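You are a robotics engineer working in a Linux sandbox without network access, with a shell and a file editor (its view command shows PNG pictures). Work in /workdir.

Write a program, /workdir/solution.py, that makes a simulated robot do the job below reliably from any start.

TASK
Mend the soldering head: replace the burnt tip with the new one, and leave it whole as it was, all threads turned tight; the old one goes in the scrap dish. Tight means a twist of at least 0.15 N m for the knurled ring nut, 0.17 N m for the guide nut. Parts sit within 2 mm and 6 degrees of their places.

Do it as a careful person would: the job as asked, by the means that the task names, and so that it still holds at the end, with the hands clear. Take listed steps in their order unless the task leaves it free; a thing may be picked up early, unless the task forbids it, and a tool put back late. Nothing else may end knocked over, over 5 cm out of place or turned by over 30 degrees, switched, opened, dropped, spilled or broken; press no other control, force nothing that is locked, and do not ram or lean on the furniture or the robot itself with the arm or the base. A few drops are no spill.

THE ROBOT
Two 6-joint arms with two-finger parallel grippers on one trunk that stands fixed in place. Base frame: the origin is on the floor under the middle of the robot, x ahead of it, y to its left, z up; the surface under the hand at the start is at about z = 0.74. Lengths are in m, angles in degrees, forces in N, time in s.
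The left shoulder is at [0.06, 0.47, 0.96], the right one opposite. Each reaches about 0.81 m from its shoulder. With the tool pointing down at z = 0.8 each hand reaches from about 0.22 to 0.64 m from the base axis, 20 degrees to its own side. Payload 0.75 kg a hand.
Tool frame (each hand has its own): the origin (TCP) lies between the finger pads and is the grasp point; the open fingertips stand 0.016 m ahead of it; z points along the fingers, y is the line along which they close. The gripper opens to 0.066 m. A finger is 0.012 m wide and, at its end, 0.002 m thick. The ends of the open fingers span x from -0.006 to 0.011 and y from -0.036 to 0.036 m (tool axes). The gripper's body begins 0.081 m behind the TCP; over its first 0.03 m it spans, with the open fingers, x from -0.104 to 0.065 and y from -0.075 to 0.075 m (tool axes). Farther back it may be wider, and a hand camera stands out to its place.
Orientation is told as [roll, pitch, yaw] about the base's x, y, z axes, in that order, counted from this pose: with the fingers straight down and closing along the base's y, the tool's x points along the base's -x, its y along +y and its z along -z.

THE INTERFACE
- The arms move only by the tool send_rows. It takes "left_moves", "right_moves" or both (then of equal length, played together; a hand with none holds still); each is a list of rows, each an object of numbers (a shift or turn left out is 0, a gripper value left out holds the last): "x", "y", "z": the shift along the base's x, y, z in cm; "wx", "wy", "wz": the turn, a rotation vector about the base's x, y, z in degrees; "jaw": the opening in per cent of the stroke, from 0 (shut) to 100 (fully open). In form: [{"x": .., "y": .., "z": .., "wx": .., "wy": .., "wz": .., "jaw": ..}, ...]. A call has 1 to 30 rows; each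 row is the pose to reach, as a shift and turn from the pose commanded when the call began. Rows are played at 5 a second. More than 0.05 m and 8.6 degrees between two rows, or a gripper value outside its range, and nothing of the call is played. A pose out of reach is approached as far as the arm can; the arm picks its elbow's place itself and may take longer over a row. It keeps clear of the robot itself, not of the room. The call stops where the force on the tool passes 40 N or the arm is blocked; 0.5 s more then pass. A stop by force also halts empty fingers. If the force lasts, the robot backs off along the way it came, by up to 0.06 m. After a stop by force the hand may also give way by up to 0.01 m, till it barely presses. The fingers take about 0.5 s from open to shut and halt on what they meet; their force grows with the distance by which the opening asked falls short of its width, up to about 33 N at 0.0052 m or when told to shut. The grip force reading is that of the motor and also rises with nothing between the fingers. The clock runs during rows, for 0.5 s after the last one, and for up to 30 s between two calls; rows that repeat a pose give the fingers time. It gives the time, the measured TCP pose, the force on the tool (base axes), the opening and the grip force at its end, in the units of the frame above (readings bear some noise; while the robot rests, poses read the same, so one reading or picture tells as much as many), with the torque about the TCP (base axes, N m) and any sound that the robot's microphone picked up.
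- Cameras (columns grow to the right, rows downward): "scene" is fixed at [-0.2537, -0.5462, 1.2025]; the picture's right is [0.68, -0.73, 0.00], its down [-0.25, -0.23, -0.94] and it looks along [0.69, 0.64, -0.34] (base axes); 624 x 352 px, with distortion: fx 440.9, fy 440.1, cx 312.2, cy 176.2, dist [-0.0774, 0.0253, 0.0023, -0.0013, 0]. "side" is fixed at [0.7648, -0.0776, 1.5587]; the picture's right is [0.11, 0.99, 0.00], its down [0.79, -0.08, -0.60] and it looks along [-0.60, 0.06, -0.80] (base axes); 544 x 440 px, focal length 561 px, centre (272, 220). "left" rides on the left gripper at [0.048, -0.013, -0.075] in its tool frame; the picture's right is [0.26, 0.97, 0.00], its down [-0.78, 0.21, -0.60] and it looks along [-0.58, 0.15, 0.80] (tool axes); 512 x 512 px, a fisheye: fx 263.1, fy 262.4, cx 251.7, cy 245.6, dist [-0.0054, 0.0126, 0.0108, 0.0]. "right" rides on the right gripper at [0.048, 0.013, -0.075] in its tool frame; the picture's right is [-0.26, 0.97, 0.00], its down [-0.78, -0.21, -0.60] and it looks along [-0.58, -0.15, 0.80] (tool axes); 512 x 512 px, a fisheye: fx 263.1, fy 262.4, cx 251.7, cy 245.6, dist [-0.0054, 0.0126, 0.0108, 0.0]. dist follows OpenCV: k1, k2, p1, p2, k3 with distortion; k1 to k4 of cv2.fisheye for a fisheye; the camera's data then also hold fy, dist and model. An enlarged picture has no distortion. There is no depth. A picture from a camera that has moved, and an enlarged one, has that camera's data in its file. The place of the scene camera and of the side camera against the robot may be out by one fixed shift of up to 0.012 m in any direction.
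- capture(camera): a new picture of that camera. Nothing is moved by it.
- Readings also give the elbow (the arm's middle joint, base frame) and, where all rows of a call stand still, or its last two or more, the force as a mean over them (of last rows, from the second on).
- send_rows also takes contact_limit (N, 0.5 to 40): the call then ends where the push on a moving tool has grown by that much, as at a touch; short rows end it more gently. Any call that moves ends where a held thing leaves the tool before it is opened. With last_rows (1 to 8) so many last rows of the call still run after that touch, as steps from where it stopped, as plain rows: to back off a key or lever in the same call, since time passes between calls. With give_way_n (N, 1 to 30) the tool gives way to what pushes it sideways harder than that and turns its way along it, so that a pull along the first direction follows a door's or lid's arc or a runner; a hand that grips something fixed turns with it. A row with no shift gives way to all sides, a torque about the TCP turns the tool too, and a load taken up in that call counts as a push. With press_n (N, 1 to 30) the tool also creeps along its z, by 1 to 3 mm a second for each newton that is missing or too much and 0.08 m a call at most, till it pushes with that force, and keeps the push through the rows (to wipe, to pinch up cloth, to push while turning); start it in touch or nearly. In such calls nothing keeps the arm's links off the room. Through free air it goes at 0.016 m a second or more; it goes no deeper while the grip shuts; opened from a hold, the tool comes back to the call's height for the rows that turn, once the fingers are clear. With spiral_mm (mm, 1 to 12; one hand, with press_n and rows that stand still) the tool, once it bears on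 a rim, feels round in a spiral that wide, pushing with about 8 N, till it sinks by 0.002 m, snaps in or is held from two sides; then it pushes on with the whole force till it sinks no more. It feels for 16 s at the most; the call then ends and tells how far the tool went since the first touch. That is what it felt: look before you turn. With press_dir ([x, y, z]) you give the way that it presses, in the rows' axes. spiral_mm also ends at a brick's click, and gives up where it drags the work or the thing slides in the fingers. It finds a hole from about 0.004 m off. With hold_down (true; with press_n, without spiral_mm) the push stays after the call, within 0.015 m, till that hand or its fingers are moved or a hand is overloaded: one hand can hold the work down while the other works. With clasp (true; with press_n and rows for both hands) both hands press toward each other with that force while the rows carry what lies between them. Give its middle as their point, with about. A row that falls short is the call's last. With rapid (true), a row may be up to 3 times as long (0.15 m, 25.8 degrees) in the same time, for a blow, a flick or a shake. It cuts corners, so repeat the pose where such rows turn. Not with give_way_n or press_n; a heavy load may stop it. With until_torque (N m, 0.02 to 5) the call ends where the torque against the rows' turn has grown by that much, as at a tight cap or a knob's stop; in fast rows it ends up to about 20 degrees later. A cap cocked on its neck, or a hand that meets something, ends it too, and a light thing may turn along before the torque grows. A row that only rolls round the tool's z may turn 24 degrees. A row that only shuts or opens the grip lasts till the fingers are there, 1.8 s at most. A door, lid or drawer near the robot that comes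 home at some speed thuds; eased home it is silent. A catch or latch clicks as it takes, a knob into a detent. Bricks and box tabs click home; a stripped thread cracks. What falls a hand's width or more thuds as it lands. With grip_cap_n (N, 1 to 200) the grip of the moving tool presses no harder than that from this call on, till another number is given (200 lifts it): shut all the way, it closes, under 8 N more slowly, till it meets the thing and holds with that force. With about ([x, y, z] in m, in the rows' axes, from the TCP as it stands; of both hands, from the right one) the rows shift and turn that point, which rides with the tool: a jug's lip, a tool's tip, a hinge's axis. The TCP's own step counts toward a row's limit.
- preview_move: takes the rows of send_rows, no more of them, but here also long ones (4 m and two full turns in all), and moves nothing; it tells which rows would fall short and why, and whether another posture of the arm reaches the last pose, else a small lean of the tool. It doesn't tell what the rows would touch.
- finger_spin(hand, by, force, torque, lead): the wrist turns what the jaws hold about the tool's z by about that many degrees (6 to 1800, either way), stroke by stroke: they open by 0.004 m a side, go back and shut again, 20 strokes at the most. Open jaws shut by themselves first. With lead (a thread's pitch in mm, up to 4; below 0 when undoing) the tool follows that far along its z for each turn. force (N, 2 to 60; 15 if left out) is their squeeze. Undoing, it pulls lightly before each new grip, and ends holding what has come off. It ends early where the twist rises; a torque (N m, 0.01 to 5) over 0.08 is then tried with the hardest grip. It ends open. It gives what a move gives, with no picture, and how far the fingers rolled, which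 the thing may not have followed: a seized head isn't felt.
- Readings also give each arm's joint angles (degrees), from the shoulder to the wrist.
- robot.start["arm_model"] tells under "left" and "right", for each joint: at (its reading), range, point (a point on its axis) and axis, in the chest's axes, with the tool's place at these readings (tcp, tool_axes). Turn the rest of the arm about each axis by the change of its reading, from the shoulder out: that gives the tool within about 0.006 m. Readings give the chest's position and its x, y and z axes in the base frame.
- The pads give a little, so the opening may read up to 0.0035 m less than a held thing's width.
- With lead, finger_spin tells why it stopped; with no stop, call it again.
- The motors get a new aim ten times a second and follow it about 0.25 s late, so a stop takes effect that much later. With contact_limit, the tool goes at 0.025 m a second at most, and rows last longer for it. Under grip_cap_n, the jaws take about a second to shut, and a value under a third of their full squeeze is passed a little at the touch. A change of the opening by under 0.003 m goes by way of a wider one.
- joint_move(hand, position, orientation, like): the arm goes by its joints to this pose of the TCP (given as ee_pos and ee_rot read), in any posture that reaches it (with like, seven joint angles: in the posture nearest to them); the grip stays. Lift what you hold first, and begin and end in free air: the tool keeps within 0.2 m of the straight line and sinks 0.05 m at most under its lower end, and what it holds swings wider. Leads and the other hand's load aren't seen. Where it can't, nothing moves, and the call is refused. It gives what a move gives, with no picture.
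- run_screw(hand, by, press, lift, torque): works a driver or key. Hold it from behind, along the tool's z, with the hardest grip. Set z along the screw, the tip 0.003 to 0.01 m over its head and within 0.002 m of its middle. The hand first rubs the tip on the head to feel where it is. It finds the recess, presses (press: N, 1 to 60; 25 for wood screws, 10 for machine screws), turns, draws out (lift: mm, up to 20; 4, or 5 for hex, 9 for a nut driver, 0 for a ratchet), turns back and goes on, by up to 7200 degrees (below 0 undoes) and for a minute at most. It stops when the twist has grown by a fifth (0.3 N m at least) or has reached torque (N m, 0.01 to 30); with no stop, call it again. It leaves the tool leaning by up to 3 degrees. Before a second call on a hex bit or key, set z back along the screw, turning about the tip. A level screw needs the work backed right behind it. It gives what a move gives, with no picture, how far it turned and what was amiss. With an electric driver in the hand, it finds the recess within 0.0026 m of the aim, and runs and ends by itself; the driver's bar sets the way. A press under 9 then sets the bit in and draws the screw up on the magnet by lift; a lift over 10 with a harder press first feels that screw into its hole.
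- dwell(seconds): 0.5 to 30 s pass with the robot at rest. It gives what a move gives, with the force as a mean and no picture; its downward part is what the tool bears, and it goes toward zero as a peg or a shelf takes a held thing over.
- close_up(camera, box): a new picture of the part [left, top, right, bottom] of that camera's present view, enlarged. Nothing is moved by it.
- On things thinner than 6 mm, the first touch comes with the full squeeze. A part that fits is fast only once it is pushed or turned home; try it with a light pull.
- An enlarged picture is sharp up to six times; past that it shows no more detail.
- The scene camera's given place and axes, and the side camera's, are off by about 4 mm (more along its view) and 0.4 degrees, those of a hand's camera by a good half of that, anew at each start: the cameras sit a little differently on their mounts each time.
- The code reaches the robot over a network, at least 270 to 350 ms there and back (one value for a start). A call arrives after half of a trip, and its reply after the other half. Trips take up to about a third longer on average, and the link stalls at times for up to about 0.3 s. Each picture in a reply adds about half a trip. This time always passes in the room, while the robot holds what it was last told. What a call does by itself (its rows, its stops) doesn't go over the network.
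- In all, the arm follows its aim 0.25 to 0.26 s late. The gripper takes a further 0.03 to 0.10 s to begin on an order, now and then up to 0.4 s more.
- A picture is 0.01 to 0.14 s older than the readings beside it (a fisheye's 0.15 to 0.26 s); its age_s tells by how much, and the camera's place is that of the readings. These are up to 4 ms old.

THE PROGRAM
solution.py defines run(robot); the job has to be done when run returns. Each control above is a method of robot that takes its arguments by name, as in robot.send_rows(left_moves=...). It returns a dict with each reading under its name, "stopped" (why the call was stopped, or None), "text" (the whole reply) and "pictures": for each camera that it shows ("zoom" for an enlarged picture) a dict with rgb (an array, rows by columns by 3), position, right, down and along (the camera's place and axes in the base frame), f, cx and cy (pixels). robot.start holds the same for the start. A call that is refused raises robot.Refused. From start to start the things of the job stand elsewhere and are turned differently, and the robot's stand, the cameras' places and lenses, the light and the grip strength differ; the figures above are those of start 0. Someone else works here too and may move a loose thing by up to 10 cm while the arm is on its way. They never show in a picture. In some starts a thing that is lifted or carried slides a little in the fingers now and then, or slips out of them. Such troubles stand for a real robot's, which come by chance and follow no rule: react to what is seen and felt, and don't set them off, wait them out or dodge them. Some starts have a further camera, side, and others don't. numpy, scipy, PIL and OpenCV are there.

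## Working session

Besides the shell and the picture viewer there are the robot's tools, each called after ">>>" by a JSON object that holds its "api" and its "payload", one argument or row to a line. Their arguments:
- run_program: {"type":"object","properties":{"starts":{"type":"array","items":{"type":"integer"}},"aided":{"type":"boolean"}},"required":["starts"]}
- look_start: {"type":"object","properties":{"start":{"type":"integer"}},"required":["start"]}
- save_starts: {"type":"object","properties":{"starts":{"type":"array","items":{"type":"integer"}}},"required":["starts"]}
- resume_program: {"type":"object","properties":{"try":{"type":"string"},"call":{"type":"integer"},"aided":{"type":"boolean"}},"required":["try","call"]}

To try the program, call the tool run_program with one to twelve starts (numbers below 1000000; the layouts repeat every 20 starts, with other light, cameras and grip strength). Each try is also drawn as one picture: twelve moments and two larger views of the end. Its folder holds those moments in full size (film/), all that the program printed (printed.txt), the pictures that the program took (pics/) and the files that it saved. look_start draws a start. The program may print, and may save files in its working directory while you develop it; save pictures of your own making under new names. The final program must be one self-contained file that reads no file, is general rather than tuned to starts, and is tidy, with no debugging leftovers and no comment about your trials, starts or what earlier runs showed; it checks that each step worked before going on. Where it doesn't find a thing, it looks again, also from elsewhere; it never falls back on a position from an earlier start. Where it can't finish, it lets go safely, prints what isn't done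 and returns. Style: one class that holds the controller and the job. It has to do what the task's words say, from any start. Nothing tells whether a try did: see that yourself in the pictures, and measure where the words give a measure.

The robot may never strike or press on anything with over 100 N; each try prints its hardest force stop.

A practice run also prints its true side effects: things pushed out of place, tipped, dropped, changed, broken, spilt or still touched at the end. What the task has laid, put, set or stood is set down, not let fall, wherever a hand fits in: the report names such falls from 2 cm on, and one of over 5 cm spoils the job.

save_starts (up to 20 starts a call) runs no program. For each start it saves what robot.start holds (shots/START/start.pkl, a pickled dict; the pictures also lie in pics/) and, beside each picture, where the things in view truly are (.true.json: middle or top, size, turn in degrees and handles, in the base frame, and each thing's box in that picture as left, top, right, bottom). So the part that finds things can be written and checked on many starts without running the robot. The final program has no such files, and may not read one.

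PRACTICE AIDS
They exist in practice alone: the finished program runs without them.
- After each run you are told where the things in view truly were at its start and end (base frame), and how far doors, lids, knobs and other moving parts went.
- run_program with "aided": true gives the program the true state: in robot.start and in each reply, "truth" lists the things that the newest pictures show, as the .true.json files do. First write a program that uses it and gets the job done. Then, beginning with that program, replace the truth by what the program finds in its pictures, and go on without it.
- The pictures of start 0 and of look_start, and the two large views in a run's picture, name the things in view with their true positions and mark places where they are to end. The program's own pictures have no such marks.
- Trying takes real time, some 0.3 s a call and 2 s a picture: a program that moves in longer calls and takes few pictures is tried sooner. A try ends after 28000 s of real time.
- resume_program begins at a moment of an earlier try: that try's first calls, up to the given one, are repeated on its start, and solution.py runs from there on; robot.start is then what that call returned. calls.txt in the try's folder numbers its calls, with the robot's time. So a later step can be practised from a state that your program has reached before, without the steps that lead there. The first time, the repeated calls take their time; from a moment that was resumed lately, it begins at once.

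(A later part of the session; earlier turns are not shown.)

```bash
cd /workdir; cat src/kit.py src/consts.py src/main.py src/kin.py; cat dev.py
```

```text
# ---------------------------------------------------------------- the kit and the hand
# The board and the stand have their origin on the floor, under the soldering head's axis.

STUD = np.array([0.0, -70.0, 0.0])
HOLDER = np.array([72.0, 165.0, 0.0])
NEW_TIP_BLOCK = np.array([50.0, -180.0, 0.0])
TABLE_TOP, BOARD_TOP = 740.0, 748.0
NEW_TIP_SEAT = pose(NEW_TIP_BLOCK + BOARD_TOP * EZ)
UPRIGHT = (0, 0)
SPARE_SHELVES = ((60, 215), (-28, 125), (-70, -125), (0, -135), (-60, -215), (0, -245), (75, 115))
OVERHEAD = 925.0    # what moves above this height passes over the whole kit


def block_with_hole(at, radius):
    return [box((at[0] - 20, at[0] + 20), (at[1] - 20, at[1] + 20), (BOARD_TOP, 762)),
            lathe([], [(radius, 762)], at)]


BOARD = [
    box((-109.8, 109.8), (-279.7, 240), (TABLE_TOP, BOARD_TOP), 1.1),
    box((-90.4, 34.4), (110.1, 220.2), (BOARD_TOP, 750.8)),      # pad
    *block_with_hole(HOLDER, 8.3),
    *block_with_hole(NEW_TIP_BLOCK, 6.7),
]
STAND = [
    box((-54, 54), (-83.9, 83.9), (BOARD_TOP, 761.6), 1.0),      # base
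    box((-18.95, 18.95), (-24.7, 24.7), (757, 804), 1.25),       # body of the head
    box((19.35, 26.8), (-29.7, 29.7), (761, 775.5)),             # rails
    box((-26.8, -19.35), (-29.7, 29.7), (761, 775.5)),
    box((-7.75, 7.75), (-79.75, -25), (777.7, 793.6)),           # arm and post of the guide
    box((-7.75, 7.75), (-79.75, -46.35), (793, 847.8)),
    lathe([(9, 804), (9, 818), (5.85, 818), (5.85, 830), (5, 830), (5, 832), (2, 832), (2, 856.6), (1.3, 857.4)],
          [(9, 804), (9, 818), (5, 832)]),                       # collar, thread and heater rod
    lathe([(3, 848), (3, 869), (2, 870)], [(3, 848), (2, 870)], STUD),
    lathe([(2, 848), (2, 854.5), (1, 856)], [(2, 848), (1, 856)], (0, -52, 0)),    # dowel pin
]

# Each loose part has its origin in the middle of its foot.
TIP = [lathe([(6.1, 0.2), (6.1, 1.6), (4.5, 2), (4.5, 44.2), (3.45, 50.6), (0.9, 60)], [(6.1, 0.2)])]
SLEEVE = [lathe([(7.6, 0.2), (7.6, 1.6), (6.2, 2), (6.2, 35.6), (4.8, 36)],
                [(7.6, 0.2), (6.2, 2), (6.2, 35.6), (4.8, 36)])]
RING_NUT = [lathe([(13.1, 0.8), (13.1, 11), (13, 11), (13, 16), (12.5, 16.5)], [(13.1, 0.8), (12.5, 16.5), (6.55, 16.5)])]
GUIDE_NUT = [lathe([(6.9, 0), (6.9, 5.4), (12.5, 5.4), (12.5, 13.5), (11.8, 14)], [(12.5, 5.4), (12.5, 13.5), (3.33, 14.05)])]
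WIRE = [(0, 28.8, 34), (0, 28.8, 52.8), (0, 32.8, 56.6), (0, 46.4, 58.4), (0, 66.7, 48.1)]
GUIDE = [box((-9, 9), (-12, 32), (0, 10)), box((-9, 9), (25.7, 32), (9, 34)),
         lathe([], [(2.3, 10)], (0, 18.1, 0)), lathe([], [(3.3, 10)]), *(rod(a, b, 1.6) for a, b in zip(WIRE, WIRE[1:]))]
DISH = [box((-46, 46), (-30, 30), (0, 4), creases=False),
        *(box((-48, 48), (y - 1.8, y + 1.8), (1, 19), 1.0) for y in (-32.5, 32.5)),
        *(box((x - 1.8, x + 1.8), (-32, 32), (1, 19), 1.0) for x in (-48.3, 48.3))]
DISH_MOUTH = lattice(range(-42, 43, 2), range(-26, 27, 2), (18,))
# The stretch of the table on which things are sought; behind it is the space in which the leaflet stands.
TABLE_FRONT, LEAFLET_FRONT = -220.0, 125.0
SURROUNDINGS = [box((-900, 900), (-900, 900), (600, TABLE_TOP)),
                box((LEAFLET_FRONT, 500), (-400, 400), (TABLE_TOP, 1005), top=((284, 500), (-400, 400)))]
# Points on the gripper's body, its camera and the wrist, in the tool frame.
GRIPPER_BODY = np.r_[lattice(np.linspace(-104, 65, 12), np.linspace(-75, 75, 11), (-81, -111)),
                     lattice((35, 62), (-25, 0, 25), (-70,)), lattice((-50, 50), (-50, 50), (-160, -230))]
WRIST = np.array([0.0, 0.0, -200.0])


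def resting(spot, floor, heading, rest):
    """Pose of a part on a level floor; `rest` is the tilt of its axis and the height of its origin."""
    return pose((spot[0], spot[1], floor + rest[1]), heading * EZ) @ pose(turn=rest[0] * EY)


def fingers(gap, back=-25.0):
    """The two finger wedges in the tool frame, from their tips to `back`."""
    share = (16 - back) / 41
    x = (-1.9 - 14.6 * share, 8.0 + 7.9 * share)
    y = np.array([-0.1 + 4.1 * share, 1.7 + 18.7 * share]) + gap / 2
    return [box(x, side * y, (back, 16), top=((-1.9, 8.0), side * (gap / 2 + np.array([-0.1, 1.7]))), creases=False)
            for side in (1, -1)]


def finger_points(gap):
    edges = np.concatenate([finger.edges for finger in fingers(gap, -80)])
    return np.linspace(edges[:, 0], edges[:, 1], 13).reshape(-1, 3)


def pointing(heading, lean=0.0):
    """Tool axes with the fingers down, closing across `heading` and leaning out along it."""
    return (pose(turn=heading * EZ) @ pose(turn=-lean * EY))[:3, :3] @ np.diag([-1.0, 1.0, -1.0])


# ---------------------------------------------------------------- how the arms behave

STROKE = 66.0
HARDEST_GRIP = 200
LONGEST_REACH = 594.0    # from the shoulder to the wrist
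TRUNK_FRONT = 235.0    # the wrist stays ahead of this, clear of the robot's body
PARKED = np.array([10.0, 0, 90, 0, 90, 10])
ROLL = np.eye(6)[5]
# Commanded minus reached joint angle after a move downward (first row) and upward (second row).
LAGS = np.array([[-0.15, -1.9, -0.85, -0.18, -0.2, -0.18], [0.12, -0.25, -0.1, 0.18, 0.2, 0.18]])
LAG_PLAY = np.array([0.15, 0.7, 0.4, 0.12, 0.15, 0.12])
LEARNING = np.array([0.3, 0.5, 0.25, 0.15, 0.15, 0.15])
STILL = np.array([0.025, 0.08, 0.06, 0.06, 0.06, 0.15])
# How far the true joint angles lie from their readings, and how that changes over a long move.
SLIP = (1, 1, 1, 2.5, 2.5, 3)
SLIP_DRIFT = np.array([0.03, 0.05, 0.05, 0.15, 0.15, 0.15])
ROOT_DRIFT = np.array([0.4, 0.4, 0.5, 0, 0, 0])
# Leans of the hand against a part's axis with which the part is fitted.
LEANS = (0, 3, 6, 10, 15, 20, 25, 30, 35, -3, -6, -15, -25, -35)
# Proof asked of a picture for a part that is sought in the open, and for one that peeps out of another.
CERTAIN, PLAIN = 2.0, 1.0
# How far a held part is taken to have shifted and turned in the fingers, first and when it is not seen there.
PLAY_IN_FINGERS = ((0.3, 0.05, 1, 0.2, 1.5, 0.2), (3, 0.3, 5, 1, 8, 1), (5, 0.3, 6, 1, 25, 1))
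# Twist readings (N m) that tell of a nut that meets its seat, and of one that is well past tight.
SNUG, TIGHT = 0.1, 0.29


def run(robot):
    SolderingHeadRepair(robot).run()


# ---------------------------------------------------------------- arm geometry

STRAIGHT_ELBOW = 14.0


def chain_of(model, chest):
    """The six moving joints of an arm, with its tool's pose at their given readings."""
    moving = [k for k, axis in enumerate(model["axis"]) if np.any(axis)]
    take = lambda name: np.array(model[name], float)[moving]
    axes = Rotation.from_matrix(np.array(model["tool_axes"]).T).as_matrix()
    return Record(moving=moving, at=take("at"), range=take("range"), axes=unit(take("axis")),
                  points=take("point") * 1000 + chest, tool=pose(np.array(model["tcp"]) * 1000 + chest, axes))


def forward(chain, joints, slopes=False):
    """Tool pose at these joint angles; with `slopes` also its shift and turn per degree."""
    m, columns = np.eye(4), []
    for point, axis, angle in zip(chain.points, chain.axes, joints - chain.at):
        columns.append((apply(m, point), m[:3, :3] @ axis))
        m = m @ about(point, axis * angle)
    m = m @ chain.tool
    if not slopes:
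        return m
    points, axes = np.array(columns).transpose(1, 0, 2)
    return m, np.c_[np.radians(np.cross(axes, m[:3, 3] - points)), axes].T


def row_steps(chain, start, end):
    """Joint angles that lead from `start` to `end` in steps of which each fits into a row."""
    most = (45, 8.3 if np.any(start[:5] != end[:5]) else 23.5)
    for count in itertools.count(max(math.ceil(np.abs(end - start).max() / 23.5), 1)):
        steps = np.linspace(start, end, count + 1)
        tools = [forward(chain, step) for step in steps]
        ways = np.array([difference(a, b).reshape(2, 3) for a, b in zip(tools, tools[1:])])
        if (np.linalg.norm(ways, axis=2) <= most).all():
            return steps[1:]


def solve(chain, goal, joints):
    """Joint angles near `joints` that bring the tool to `goal`, and what is left of the way."""
    weights = np.array([1, 1, 1, 3, 3, 3.0])
    for _ in range(40):
        tool, slopes = forward(chain, joints, True)
        miss, slopes = difference(tool, goal) * weights, slopes * weights[:, None]
        if np.linalg.norm(miss) < 0.005:
            break
        step = np.linalg.solve(slopes.T @ slopes + 0.01 * np.eye(6), slopes.T @ miss)
        joints = joints + step * min(1.0, 15 / max(np.abs(step).max(), 1e-9))
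        joints[2] = max(joints[2], STRAIGHT_ELBOW)
    return joints, np.linalg.norm(miss)
import pickle,os,time,glob,traceback
np.set_printoptions(linewidth=200,suppress=True,precision=2)
COLS=[(0,255,0),(0,0,255),(255,0,255),(0,255,255),(255,255,0),(0,128,255),(255,255,255)]
def draw(view,items,scale=1):
    im=cv2.resize(np.clip(view.rgb,0,255).astype(np.uint8)[:,:,::-1],None,fx=scale,fy=scale,interpolation=cv2.INTER_CUBIC)
    for (place,solids,others),col in zip(items,COLS*5):
        e=outline(view,place,solids,others,7)
        for u in e.pixels: cv2.circle(im,tuple(int(x) for x in np.rint(((u+0.5)*scale-0.5)*16)),9,col,-1,cv2.LINE_AA,4)
    return im
LOG=open('log.txt','w',buffering=1)
def log(*a):print(*a,file=LOG)
class Spy:
    def __init__(s,robot,n=0): s.r=robot;s.n=n;s.start=robot.start;s.Refused=robot.Refused;s.truth={};s.last=robot.start;s.note(robot.start)
    def note(s,r):
        for t in r.get('truth') or []:
            if 'centre' in t:s.truth[t['name']]=dict(t,n=s.n)
    def __getattr__(s,k):
        f=getattr(s.r,k)
        def g(**a):
            s.n+=1;r=f(**a);s.note(r)
            if 't' in r:s.last=r
            if r.get('stopped'):log('  STOP',s.n,k,r['stopped'])
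            if 'out of reach' in r['text']:log('  SHORT',s.n,[l for l in r['text'].split('\n') if 'out of reach' in l])
            if 'spiral_mm' in a:log('  SPIRAL',s.n,r['text'][:400].replace('\n',' | '))
            for l in r['text'].split('\n'):
                if 'sound' in l.lower() or 'heard' in l.lower():log('  SOUND',s.n,l)
            return r
        return g
MODELS={'board':'BOARD','stand':'STAND','guide nut':'GUIDE_NUT','wire guide':'GUIDE','ring nut':'RING_NUT','sleeve':'SLEEVE','burnt tip':'TIP','new tip':'TIP','scrap dish':'DISH'}
TRUE={'stand':'service stand','ring nut':'knurled ring nut','sleeve':'tip sleeve','board':'brown kit board'}
class Dev(SolderingHeadRepair):
    pictures=True;stop_at=99;first=0
    def __init__(s,robot):
        super().__init__(Spy(robot));s.shown=None
    @classmethod
    def resume(cls,robot,path):
        s=cls.__new__(cls);d,n=pickle.load(open(path,'rb'));vars(s).update(d);s.robot=Spy(robot,n);s.shown=None
        fresh=SolderingHeadRepair(Record(start=pickle.load(open('/workdir/shots/0/start.pkl','rb'))))
        for f,g in zip(s.frames,fresh.frames):
            if f.name in MODELS:vars(f).update({k:v for k,v in vars(g).items() if k not in('parent','place')})
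        if s.ring_nut.parent is s.stand and path.endswith('state_5.pkl'):s.attach(s.ring_nut,s.sleeve)
        return s
    def mark(s,name):
        s.flush();s.sense(s.robot.dwell(seconds=0.5))
        pickle.dump(({k:v for k,v in vars(s).items() if k not in('robot','shown')},s.robot.n),open(f'state_{name}.pkl','wb'));log('MARK',name,s.robot.n,'t',s.robot.last['t'],'wall',time.strftime('%X'))
    def attempt(s,name,step):
        k=([n for n,_ in s.steps()]+[name]).index(name)
        if k<s.first:return True
        if s.stop_at<=k<13:return False
        if 0<k<13:s.mark(k)
        log('=====',k,name)
        def logged():
            try:step()
            except Exception as e:
                log('!!!!! TROUBLE',s.robot.n,repr(e),[f'{f.name}:{f.lineno}' for f in traceback.extract_tb(e.__traceback__)][1:]);raise
        ok=super().attempt(name,logged);s.flush();return ok
    def tr(s,f):
        t=s.robot.truth.get(TRUE.get(f.name,f.name));b=s.robot.truth.get('brown kit board')
        if t is None or b is None:return ''
        o=np.array(b['centre'])*[1000,1000,0]+[0,20,0]
        return f"TRUE[{t['n']}] {np.array(t['centre'])*1000-o} yaw {t['yaw']} tilt {t['tilt']}"
    def est(s,f):
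        p=inverse(s.where(s.board))@s.where(f);return f"{apply(p,getattr(f,'height',0)/2*EZ)} z {p[:2,2]*57.3} yaw {heading_of(p):.1f}"
    def flush(s):
        if s.shown and s.pictures:
            view,n,th,poses,tag=s.shown
            cv2.imwrite(f'd{n:04d}_{tag}.jpg',draw(view,[(p,so,[t for t in th if t[0] is not p]) for p,so in th]),[1,88])
            pickle.dump(dict(view={k:(cv2.imencode('.png',v.astype(np.uint8))[1] if k=='rgb' else v) for k,v in vars(view).items() if k not in('arm','maps','smooth','fit','of_interest')},poses=poses,gaps={a.name:a.gap for a in s.arms},arm=view.arm.name,truth=dict(s.robot.truth)),open(f'v{n:04d}.pkl','wb'))
        s.shown=None
    def keep(s,view,tag):
        if s.shown and s.shown[0] is not view:s.flush()
        b=inverse(s.where(view.arm.camera))
        s.shown=(view,view.n,s.in_the_way(view,None),{f.name:b@s.where(f) for f in s.frames},tag)
    def noted(s,arm,picture):
        v=super().noted(arm,picture);v.n=s.robot.n if s.robot.n else 9000+s.arms.index(arm);s.keep(v,arm.name[0]+('w' if v.model else 'z'));return v
    def observe(s,view,body,*a,**k):
        t=time.process_time();p=inverse(s.where(view.arm.camera))@s.where(body)
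        ok=super().observe(view,body,*a,**k);f=view.fit
        log(f'{s.robot.n:4d} obs {view.arm.name[0]}{"w" if view.model else "z"} {body.name:10s}','ok ' if ok else 'NO ','ag %.2f n %d sur %.1f'%(f.agreement,f.points,f.surprise),offset(p,f.place,body.middle),'%.1fs'%(time.process_time()-t),*((s.est(body),s.tr(body)) if not body.large and not body.chain else ()))
        s.keep(view,view.arm.name[0]+('w' if view.model else 'z'));return ok
    def state(s,arm,tag=''):
        h=inverse(s.where(s.board))@s.where(arm);log(f'{s.robot.n:4d} {tag:8s} {arm.name[0]} tcp',h[:3,3],'z',h[:2,2]*57.3,'hd %.1f gap %.1f'%(wrap(heading_of(h)+180),arm.gap),'F',arm.force,'M',arm.torque,'q',np.round(arm.joints),'g',s.robot.last.get(arm.name+'_gripper_force'))
    def settle(s,arm,goal,across,point=(0,0,10),height=1.6):
        n=s.robot.n;m=s.miss(arm,goal,point);super().settle(arm,goal,across,point,height);log(f'{s.robot.n:4d} settle {across} calls {s.robot.n-n}',m,'->',s.miss(arm,goal,point))
    def glide(s,arm,goal,speed=100.0,gap=None,free=True):
        z=s.where(arm)[2,3];super().glide(arm,goal,speed,gap,free)
        if not free or speed!=30 or goal[2,3]>z+8:s.state(arm,'glide');log('        miss',s.miss(arm,s.leant(arm,goal),(0,0,10))[:3])
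    def follow(s,arm,path,gap=None,free=True):
        s.fol=(free,path[-1].copy(),arm.lags.copy())
        try:super().follow(arm,path,gap,free)
        finally:s.fol=None
    def send(s,arm,aims,gaps=None,**o):
        q,a=arm.joints.copy(),arm.aim.copy()
        try:return super().send(arm,aims,gaps,**o)
        finally:
            if getattr(s,'fol',None):
                with open('lag.pkl','ab') as f:pickle.dump(dict(n=s.robot.n,arm=arm.name,q0=q,a0=a,aims=np.array(aims),q=arm.joints,fol=s.fol,load=arm.load and arm.load.name,F=arm.force),f)
    def sweep(s,arm,*a,**k):super().sweep(arm,*a,**k);s.state(arm,'sweep')
    def set_gap(s,arm,*a):super().set_gap(arm,*a);s.state(arm,'gap')
    def twist(s,arm):
        t=super().twist(arm);log(f'{s.robot.n:4d} twist %.3f roll %.1f aim %.1f'%(t,arm.joints[5],arm.aim[5]));return t
    def takes(s,part,place):
        t=time.process_time();r=super().takes(part,place);log('TAKES',part.name,len(r),'%.1fs'%(time.process_time()-t));return r
    def take(s,part,arm,grip):
        g=s.where(part)@grip;log('PLAN',part.name,arm.name,'lean %.0f tool %.0f side %.0f'%(lean_of(grip),lean_of(g),57.3*g[2,1]));super().take(part,arm,grip)
    def put(s,arm,site,spot):
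        log('PLAN put',site.frame.name,spot[:3,3],'tilt %.0f tool %.0f'%(tilt_of(spot),lean_of(s.where(site.frame)@spot@inverse(arm.load.place))));super().put(arm,site,spot)
    def plan_turning(s,nut,way):
        r=super().plan_turning(nut,way);log('PLAN turn',nut.name,r[0].name,'lean %.1f hd %.0f'%(lean_of(r[1]),heading_of(r[1])));return r
    def find_again(s,thing):
        log('FIND',s.robot.n,thing.name)
        try:super().find_again(thing)
        except Exception as e:log('!!!!! TROUBLE',s.robot.n,repr(e));raise
        log('FOUND',s.robot.n,thing.name,thing.parent.name,s.est(thing),'tilt %.0f'%tilt_of(thing.place),s.tr(thing))
_search=search
def search(view,back,places,tile,*a):
    t=time.process_time();f=_search(view,back,places,tile,*a)
    log('search %.1fs'%(time.process_time()-t),*['%.2f/%d%s t%.0f'%(x.agreement,x.points,np.round((inverse(back)@x.place)[:3,3]),tilt_of(inverse(back)@x.place)) for x in f[:4]]);return f
```

```bash
cd /workdir; cat src/vision.py
```

```text
# ---------------------------------------------------------------- pictures

def view_of(picture):
    """A picture with its lens; points are given to it in the camera's own axes."""
    rgb = np.asarray(picture["rgb"], np.float32)
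    axes = np.array([picture["right"], picture["down"], picture["along"]], float).T
    told = pose(np.array(picture["position"]) * 1000, Rotation.from_matrix(axes).as_matrix())
    return Record(rgb=rgb, smooth=cv2.GaussianBlur(rgb, (0, 0), 0.7), told=told, maps={},
                  of_interest=np.ones(rgb.shape[:2], np.uint8),
                  grain=0.7 if picture.get("model") else 1.0,
                  size=np.array(rgb.shape[1::-1]), model=picture.get("model"), dist=picture.get("dist"),
                  focal=np.array([picture["f"], picture.get("fy", picture["f"])]),
                  centre=np.array([picture["cx"], picture["cy"]]) - 0.5)


def project(view, points):
    """Pixels of points in camera axes; what lies behind the lens goes far outside."""
    points = np.asarray(points, float)
    flat, depth = points[..., :2], points[..., 2:]
    k = view.dist
    if view.model == "fisheye":
        radius = np.maximum(np.linalg.norm(flat, axis=-1, keepdims=True), 1e-9)
        angle = np.arctan2(radius, depth)
        a2 = angle * angle
        plane = flat / radius * angle * (1 + a2 * (k[0] + a2 * (k[1] + a2 * (k[2] + a2 * k[3]))))
    else:
        plane = flat / np.maximum(depth, 1e-3)
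    return np.clip(plane * view.focal + view.centre, -1e4, 1e4)


def in_picture(view, pixels, margin=3):
    """Which pixels lie in the usable part of a picture."""
    good = ((pixels > margin) & (pixels < view.size - 1 - margin)).all(-1)
    if view.model == "fisheye":
        good &= np.linalg.norm(pixels - view.centre, axis=-1) < 1.02 * view.focal[0]
    return good


def in_sight(view, points, others):
    """Indices of the points, in camera axes, that are in the picture and behind none of the (pose, solids) pairs."""
    keep = np.flatnonzero(in_picture(view, project(view, points)))
    for place, solids in others:
        into = inverse(place)
        keep = keep[~hidden(apply(into, points[keep]), into[:3, 3], solids)]
    return keep


def outline(view, place, solids, others=(), spacing=4.0):
    """Visible edge points of solids whose frame has the pose `place` in camera axes.

    `others` are (pose, solids) pairs of things that may stand in front of them.
    """
    eye = inverse(place)[:3, 3]
    lines = lines_of(solids, eye)
    span = lines[:, 1] - lines[:, 0]
    near = unit(lines - eye)
    seen = np.linalg.norm(near[:, 1] - near[:, 0], axis=1) * view.focal[0] / spacing
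    marks = np.r_[0, np.cumsum(np.minimum(seen, 300))]
    steps = np.arange(0.5, marks[-1])
    line = np.searchsorted(marks, steps) - 1
    share = (steps - marks[line]) / (marks[line + 1] - marks[line])
    points = lines[line, 0] + span[line] * share[:, None]
    keep = in_sight(view, apply(place, points), [(place, solids), *others])
    points, line = points[keep], line[keep]
    pixels, tangents = project(view, apply(place, points)), unit(span[line])
    along = unit(project(view, apply(place, points + 0.1 * tangents)) - pixels)
    return Record(points=points, tangents=tangents, pixels=pixels, normals=along[:, ::-1] * [1, -1])


def thinned(edge, most=120):
    few = slice(None, None, 1 + len(edge.points) // most)
    return Record(**{name: values[few] for name, values in vars(edge).items()})


def find_edges(view, edge, reach, count=4):
    """For each outline point, the offsets and strengths of the best picture edges across it."""
    offsets = np.arange(-reach - 1.0, reach + 1.01, 0.5)
    across = edge.pixels[:, None] + offsets[None, :, None] * edge.normals[:, None]
    along = (edge.normals[:, ::-1] * [1, -1])[:, None]
    colours = sum(cv2.remap(view.smooth, (across + side * along).astype(np.float32), None, cv2.INTER_CUBIC,
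                            borderMode=cv2.BORDER_REPLICATE) for side in (-1.3, 0, 1.3)) / 3
    slope = np.linalg.norm(colours[:, 2:] - colours[:, :-2], axis=2) / math.sqrt(3)
    before, middle, after = slope[:, :-2], slope[:, 1:-1], slope[:, 2:]
    peaks = np.where((middle >= before) & (middle > after) & in_picture(view, across[:, 2:-2], 1), middle, 0)
    fine = offsets[2:-2] + 0.25 * (after - before) / np.maximum(2 * middle - before - after, 1e-3)
    best = np.argsort(-peaks, axis=1)[:, :count]
    return np.take_along_axis(fine, best, 1), np.take_along_axis(peaks, best, 1)


def match(misses, strengths, blur):
    """Expected miss and trust of each outline point, given the picture edges near it."""
    vote = np.minimum(np.maximum(strengths - 1.5, 0), 14) * np.exp(-0.5 * (misses / blur) ** 2)
    total = vote.sum(1)
    return (vote * misses).sum(1) / np.maximum(total, 1e-9), total / (total + 3.0)


def fit_pose(view, start, expected, doubt, body, others):
    """Pose in camera axes, near `start`, at which a body's outline lies on the picture's edges.

    `doubt` is the covariance of the body's shift and turn, in its own axes, around `expected`.
    """
    place, stiffness = start, np.linalg.inv(doubt)
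    nudges = np.r_[np.zeros((1, 6)), np.eye(6) * 0.01]
    for blur in (2.5, 1.5, 1.0, view.grain, view.grain):
        edge = outline(view, place, body.solids, others, max(3.0, 1.5 * blur))
        if len(edge.points) < 8:
            return Record(place=place, agreement=0.0, points=len(edge.points), doubt=doubt)
        offsets, strengths = find_edges(view, edge, math.ceil(2.5 * blur))
        for _ in range(4):
            moved = np.array([((project(view, apply(near, edge.points)) - edge.pixels) * edge.normals).sum(1)
                              for near in stepped(place, nudges, body.middle)])
            slopes = (moved[1:] - moved[0]).T / 0.01
            miss, trust = match(offsets - moved[0][:, None], strengths, blur)
            weighted = slopes.T * trust / (4 * blur ** 2)
            information = stiffness + weighted @ slopes
            step = np.linalg.solve(information, weighted @ miss - stiffness @ offset(expected, place, body.middle))
            place = place @ about(body.middle, step[3:], step[:3])
    return Record(place=place, agreement=np.mean(trust * (np.abs(miss) < 1.2 * blur)), points=len(miss),
                  doubt=np.linalg.inv(information))


def edge_maps(view, blur):
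    """For eight directions, how much edge of that direction lies near each pixel."""
    if not view.maps:
        dx = cv2.Sobel(view.smooth, cv2.CV_32F, 1, 0) / 8
        dy = cv2.Sobel(view.smooth, cv2.CV_32F, 0, 1) / 8
        xx, yy, xy = (dx * dx).mean(2), (dy * dy).mean(2), (dx * dy).mean(2)
        strength = np.clip((np.sqrt(xx + yy) - 2.0) / 5.0, 0, 1) * view.of_interest
        doubled = np.arctan2(2 * xy, xx - yy)
        fits = (np.maximum(np.cos(doubled - np.float32(k * np.pi / 4)), 0) for k in range(8))
        view.maps[0] = [strength * (fit * fit * fit - 0.21) for fit in fits]
    if blur not in view.maps:
        view.maps[blur] = np.array([cv2.GaussianBlur(sharp, (0, 0), blur) for sharp in view.maps[0]])
    return view.maps[blur]


def overlook(view, things):
    """Keeps the outlines of known things, (pose, solids) pairs, out of a view's edge maps."""
    for place, solids in things:
        for u, v in outline(view, place, solids, things, 3).pixels:
            cv2.circle(view.of_interest, (round(u), round(v)), 3, 0, -1)


def edge_scores(view, blur, places, edge):
    """How well edge points agree with the picture for each of many poses in camera axes."""
    maps, scores = edge_maps(view, blur), []
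    for chunk in np.array_split(places, 1 + len(places) * len(edge.points) // 100000):
        turns = chunk[:, :3, :3].transpose(0, 2, 1)
        spots = edge.points @ turns + chunk[:, None, :3, 3]
        pixels = project(view, spots)
        along = project(view, spots + edge.tangents @ turns) - pixels
        direction = np.rint(np.arctan2(-along[..., 0], along[..., 1]) * 8 / np.pi).astype(int) % 8
        at = np.rint(np.clip(pixels, 0, view.size - 1)).astype(int)
        scores.append((maps[direction, at[..., 1], at[..., 0]] * in_picture(view, pixels)).sum(1))
    return np.concatenate(scores)


def track(view, expected, doubt, body, others):
    """Finds a body near its expected pose: by trying poses within the doubt, then by fitting."""
    edge = outline(view, expected, body.solids, others, 6)
    if len(edge.points) < 6:
        return Record(place=expected, agreement=0.0, points=0, doubt=doubt)
    edge = thinned(edge)
    root = np.linalg.cholesky(doubt).T
    shifts = [project(view, apply(near, edge.points)) - edge.pixels for near in stepped(expected, root, body.middle)]
    spread = math.sqrt(np.square((shifts * edge.normals).sum(2)).sum(0).mean())
    random, best, scale = np.random.default_rng(0), np.zeros((1, 6)), 1.3
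    while spread * scale > 2.5:
        count = 2500 if spread * scale > 8 else 600
        tried = np.r_[best, best[random.integers(len(best), size=count)] + scale * random.normal(size=(count, 6))]
        blur = 5 if spread * scale > 16 else 3 if spread * scale > 6 else 2
        scores = edge_scores(view, blur, stepped(expected, tried @ root, body.middle), edge)
        scores -= 0.01 * scores.max() * np.square(tried).sum(1)
        best, scale = tried[np.argsort(-scores)[:8]], scale * 0.35
    start = stepped(expected, best[:1] @ root, body.middle)[0]
    return fit_pose(view, start, expected, doubt, body, others)


def search(view, back, places, tile, step, spread, body, others):
    """Fits, the best first, of a body that lies near one of the places, each standing for a level square tile.

    `back` leads from the axes of the places, in which the body's `spread` is told, to those of the camera.
    """
    across = np.arange(-tile / 2, tile / 2, step) + step / 2
    shifts = np.array([back @ pose(shift) for shift in lattice(across, across)])
    found = []
    for place in places:
        edge = outline(view, back @ place, body.solids, others, 6)
        if len(edge.points) > 10:
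            few = thinned(edge)
            scores = edge_scores(view, 3, shifts @ place, few) * math.sqrt(len(edge.points)) / len(few.points)
            into = adjoint(pose(turn=place[:3, :3].T))
            found.append((scores.max(), shifts[scores.argmax()] @ place, into @ np.diag(np.square(spread)) @ into.T))
    found.sort(key=lambda candidate: -candidate[0])
    fits = [track(view, place, doubt, body, others) for _, place, doubt in found[:8]]
    return sorted(fits, key=lambda fit: -fit.agreement * fit.points ** 0.25)


def looks_red(view, pixels):
    at = np.rint(np.clip(pixels, 0, view.size - 1)).astype(int)
    red, green, blue = np.moveaxis(view.smooth[at[..., 1], at[..., 0]], -1, 0)
    return (red - 2 * green + blue > 0.13 * (red + green + blue)) & (red > 1.25 * blue + 10) & in_picture(view, pixels)


def red_patch(view, back, around, reach=320, step=2):
    """Pose and sides of the largest red rectangle on the level plane through a point."""
    across = np.arange(-reach, reach, step)
    mask = looks_red(view, project(view, apply(back, around + lattice(across, across))).reshape(len(across), -1, 2))
    mask = cv2.morphologyEx(mask.astype(np.uint8), cv2.MORPH_OPEN, np.ones((2, 2), np.uint8))
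    contours = cv2.findContours(mask, cv2.RETR_EXTERNAL, cv2.CHAIN_APPROX_SIMPLE)[0]
    if not contours:
        return None
    middle, sides, angle = cv2.minAreaRect(max(contours, key=cv2.contourArea))
    place = pose(around + np.r_[np.array(middle) * step - reach, 0], (angle + 90 * (sides[0] < sides[1])) * EZ)
    return Record(place=place, sides=np.sort(sides)[::-1] * step)
```

```bash
cd /workdir; cat src/geom.py; ls runs | tail -30; cat lg.sh; cat p.py
```

```text
import itertools
import math
from types import SimpleNamespace as Record

import cv2
import numpy as np
from scipy.linalg import block_diag
from scipy.spatial.transform import Rotation

# Lengths are in mm, angles in degrees unless named otherwise; a pose is a 4 x 4 matrix.
EX, EY, EZ = np.eye(3)


# ---------------------------------------------------------------- poses

def unit(v):
    return v / np.maximum(np.linalg.norm(v, axis=-1, keepdims=True), 1e-12)


def pose(place=(0, 0, 0), turn=(0, 0, 0)):
    """Pose from a position and a rotation vector (or matrix)."""
    m = np.eye(4)
    turn = np.array(turn, float)
    m[:3, :3] = turn if turn.ndim == 2 else cv2.Rodrigues(np.radians(turn))[0]
    m[:3, 3] = place
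    return m


def inverse(m):
    return pose(-m[:3, :3].T @ m[:3, 3], m[:3, :3].T)


def apply(m, points):
    return np.asarray(points, float) @ m[:3, :3].T + m[:3, 3]


def turn_of(m):
    return Rotation.from_matrix(m[:3, :3]).as_rotvec(degrees=True)


def about(point, turn, shift=(0, 0, 0)):
    """Turn about a point, then shift."""
    m = pose(turn=turn)
    m[:3, 3] = np.add(point, shift) - m[:3, :3] @ np.asarray(point, float)
    return m


def difference(a, b):
    """Shift and turn that lead from pose a to pose b."""
    return np.r_[b[:3, 3] - a[:3, 3], turn_of(b @ inverse(a))]


def offset(a, b, pivot):
    """Shift of the pivot and turn that lead from pose a to pose b, in a's own axes."""
    step = inverse(a) @ b
    return np.r_[apply(step, pivot) - pivot, turn_of(step)]


def adjoint(m):
    """Turns a small shift and turn, told in the axes of a pose, into those of its parent."""
    axes = m[:3, :3]
    return np.block([[axes, np.radians(np.cross(m[:3, 3], axes.T).T)], [np.zeros((3, 3)), axes]])


def stepped(place, steps, pivot):
    """Copies of a pose, each shifted and turned about the pivot by one of the steps (own axes)."""
    moves = np.tile(np.eye(4), (len(steps), 1, 1))
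    moves[:, :3, :3] = Rotation.from_rotvec(steps[:, 3:], degrees=True).as_matrix()
    moves[:, :3, 3] = pivot + steps[:, :3] - moves[:, :3, :3] @ pivot
    return place @ moves


def spun(place, angles=range(0, 360, 15)):
    """Copies of a pose, turned about its own z axis."""
    return [place @ pose(turn=angle * EZ) for angle in angles]


def raised(place, lift):
    return pose(lift * EZ) @ place


def between(a, b, share):
    way = difference(a, b) * share
    return about(a[:3, 3], way[3:], way[:3]) @ a


def eased(count):
    """Shares of a way, in about that many steps, that set off and end softly."""
    count = max(math.ceil(count), 1)
    return 0.5 - 0.5 * np.cos(np.pi * np.arange(1, count + 1) / count)


def swing(a, b):
    """Shortest turn that takes direction a to direction b."""
    axis = np.cross(unit(a), unit(b))
    return unit(axis) * math.degrees(math.atan2(np.linalg.norm(axis), unit(a) @ unit(b)))


def lean_of(m):
    """Angle between the z axis of a pose and straight down."""
    return 180 - tilt_of(m)


def tilt_of(m):
    """Angle between the z axis of a pose and straight up."""
    return math.degrees(math.acos(max(-1.0, min(m[2, 2], 1.0))))


def bearing(v):
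    return math.degrees(math.atan2(v[1], v[0]))


def heading_of(m):
    return bearing(m[:3, 0])


def wrap(angle):
    return (angle + 180.0) % 360.0 - 180.0


# ---------------------------------------------------------------- solids and their outlines

def box(x, y, z, bevel=0.0, top=None, creases=True):
    """Block with the given spans; `top` gives other x and y spans for its upper face."""
    spans = np.array([(x, y), top or (x, y)], float) + [bevel, -bevel]
    heights = (z[0] + bevel, z[1] - bevel)
    corners = np.array([[[(spans[k, 0, i], spans[k, 1, j], heights[k]) for k in (0, 1)]
                         for j in (0, 1)] for i in (0, 1)])
    faces = np.array([np.take(corners, side, axis).reshape(4, 3) for axis in range(3) for side in (0, 1)])
    normals = unit(np.cross(faces[:, 3] - faces[:, 0], faces[:, 2] - faces[:, 1]))
    normals *= np.sign(((faces[:, 0] - corners.mean((0, 1, 2))) * normals).sum(1))[:, None]
    edges, sides = [], []
    for axis in range(3):
        first, second = (k for k in range(3) if k != axis)
        for a in (0, 1):
            for b in (0, 1):
                edges.append(np.moveaxis(corners, axis, 2)[a, b])
                sides.append((2 * first + a, 2 * second + b))
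    return Record(kind="box", frame=np.eye(4), normals=normals, levels=(faces[:, 0] * normals).sum(1),
                  edges=np.array(edges), sides=np.array(sides), bevel=bevel,
                  creases=creases and not bevel)


def lathe(profile, rims=(), at=(0, 0, 0), axis=EZ):
    """Turned solid: profile and rims are (radius, height) pairs; rims are its visible circles."""
    return Record(kind="lathe", frame=pose(at, swing(EZ, np.array(axis, float))),
                  profile=np.array(profile, float).reshape(-1, 2), rims=rims)


def rod(a, b, radius):
    span = np.subtract(b, a)
    return lathe([(radius, 0), (radius, np.linalg.norm(span))], at=a, axis=span)


def box_lines(solid, eye):
    """Edges of a block that face the eye; of a rounded one only its contour."""
    facing = (solid.normals @ eye > solid.levels)[solid.sides].sum(1)
    shown = (facing == 1) | ((facing == 2) & solid.creases)
    edges = solid.edges[shown]
    out = unit(np.cross(edges[:, 1] - edges[:, 0], eye - edges[:, 0]))
    out *= np.sign((out * solid.normals[solid.sides[shown]].sum(1)).sum(1))[:, None]
    return list(edges + solid.bevel * out[:, None])


def lathe_lines(solid, eye):
    """Contour lines and rim circles of a turned solid."""
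    lines = []
    reach, facing = math.hypot(eye[0], eye[1]), math.atan2(eye[1], eye[0])
    for (r0, z0), (r1, z1) in zip(solid.profile, solid.profile[1:]):
        if z1 - z0 < 0.7:
            continue
        cosine = (r0 + (r1 - r0) * (eye[2] - z0) / (z1 - z0)) / max(reach, 1e-6)
        if abs(cosine) < 1:
            for side in (-1, 1):
                angle = facing + side * math.acos(cosine)
                c, s = math.cos(angle), math.sin(angle)
                lines.append([[r0 * c, r0 * s, z0], [r1 * c, r1 * s, z1]])
    for radius, z in solid.rims:
        angle = np.linspace(0, 2 * np.pi, 49 if radius > 4 else 25)
        radius = radius * 3 / (2 + math.cos(angle[1] / 2))
        ring = np.c_[radius * np.cos(angle), radius * np.sin(angle), np.full(len(angle), z)]
        lines.extend(np.stack([ring[:-1], ring[1:]], axis=1))
    return lines


def lines_of(solids, eye):
    """Line pieces (n x 2 x 3) that the solids show to the eye."""
    lines = []
    for solid in solids:
        seen_from = apply(inverse(solid.frame), eye)
        own = (box_lines if solid.kind == "box" else lathe_lines)(solid, seen_from)
        if own:
            lines.append(apply(solid.frame, own))
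    return np.concatenate(lines)


def hidden(points, eye, solids, inset=0.12):
    """Which points have a solid between themselves and the eye."""
    blocked = np.zeros(len(points), bool)
    for solid in solids:
        back = inverse(solid.frame)
        start = apply(back, points)
        ray = apply(back, eye) - start
        ray[np.abs(ray) < 1e-9] = 1e-9
        if solid.kind == "box":
            rate = ray @ solid.normals.T + 1e-9
            t = (solid.levels + 0.55 * solid.bevel - inset - start @ solid.normals.T) / rate
            blocked |= np.where(rate < 0, t, 0).max(1).clip(0) < np.where(rate > 0, t, 1).min(1)
            continue
        for (r0, z0), (r1, z1) in zip(solid.profile, solid.profile[1:]):
            if z1 - z0 <= 2 * inset:
                continue
            t0, t1 = (z0 + inset - start[:, 2]) / ray[:, 2], (z1 - inset - start[:, 2]) / ray[:, 2]
            enter, leave = np.maximum(np.minimum(t0, t1), 0), np.minimum(np.maximum(t0, t1), 1)
            slope = (r1 - r0) / (z1 - z0)
            radius, growth = r0 - inset + slope * (start[:, 2] - z0), slope * ray[:, 2]
            a = (ray[:, :2] ** 2).sum(1) - growth ** 2
            b = (ray[:, :2] * start[:, :2]).sum(1) - radius * growth
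            c = (start[:, :2] ** 2).sum(1) - radius ** 2
            nearest = np.clip(-b / np.where(np.abs(a) < 1e-9, 1e-9, a), enter, leave)
            for t in (enter, nearest, leave):
                blocked |= (enter < leave) & (a * t * t + 2 * b * t + c < 0)
    return blocked


def clearance(points, solids):
    """Lower bound of the distance of each point from the solids."""
    least = np.full(len(points), np.inf)
    for solid in solids:
        own = apply(inverse(solid.frame), points)
        if solid.kind == "box":
            least = np.minimum(least, (own @ solid.normals.T - solid.levels).max(1) - solid.bevel)
            continue
        radius, z = np.hypot(own[:, 0], own[:, 1]), own[:, 2]
        for (r0, z0), (r1, z1) in zip(solid.profile, solid.profile[1:]):
            least = np.minimum(least, np.maximum(radius - max(r0, r1), np.maximum(z0 - z, z - z1)))
    return least


def lattice(xs, ys, zs=(0,)):
    return np.stack(np.meshgrid(xs, ys, zs), -1).reshape(-1, 3).astype(float)
033_start68
033_start71
033_start72
033_start77
033_start78
034_start80
034_start81
034_start82
034_start83
034_start84
034_start86
034_start88
034_start89
034_start91
034_start94
034_start96
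034_start98
035_start82
036_start100
036_start102
036_start103
036_start105
036_start107
036_start109
036_start111
036_start112
036_start113
036_start115
036_start116
036_start118
#!/bin/bash
# lg.sh run start from to : log without the kit observations
awk -v a="$3" -v b="$4" '/^=====/{k=$2} k>=a&&k<=b' runs/$1_start$2/log.txt | grep -v "obs .w board      ok" | grep -v "obs .w stand      ok" | grep -v "^PLAN.*xx" | cut -c1-${W:-200} | sed 's/  */ /g'
def sub(f,a,b):
    p='/workdir/src/'+f+'.py';s=open(p).read();assert s.count(a)==1,(f,a,s.count(a));open(p,'w').write(s.replace(a,b))
```

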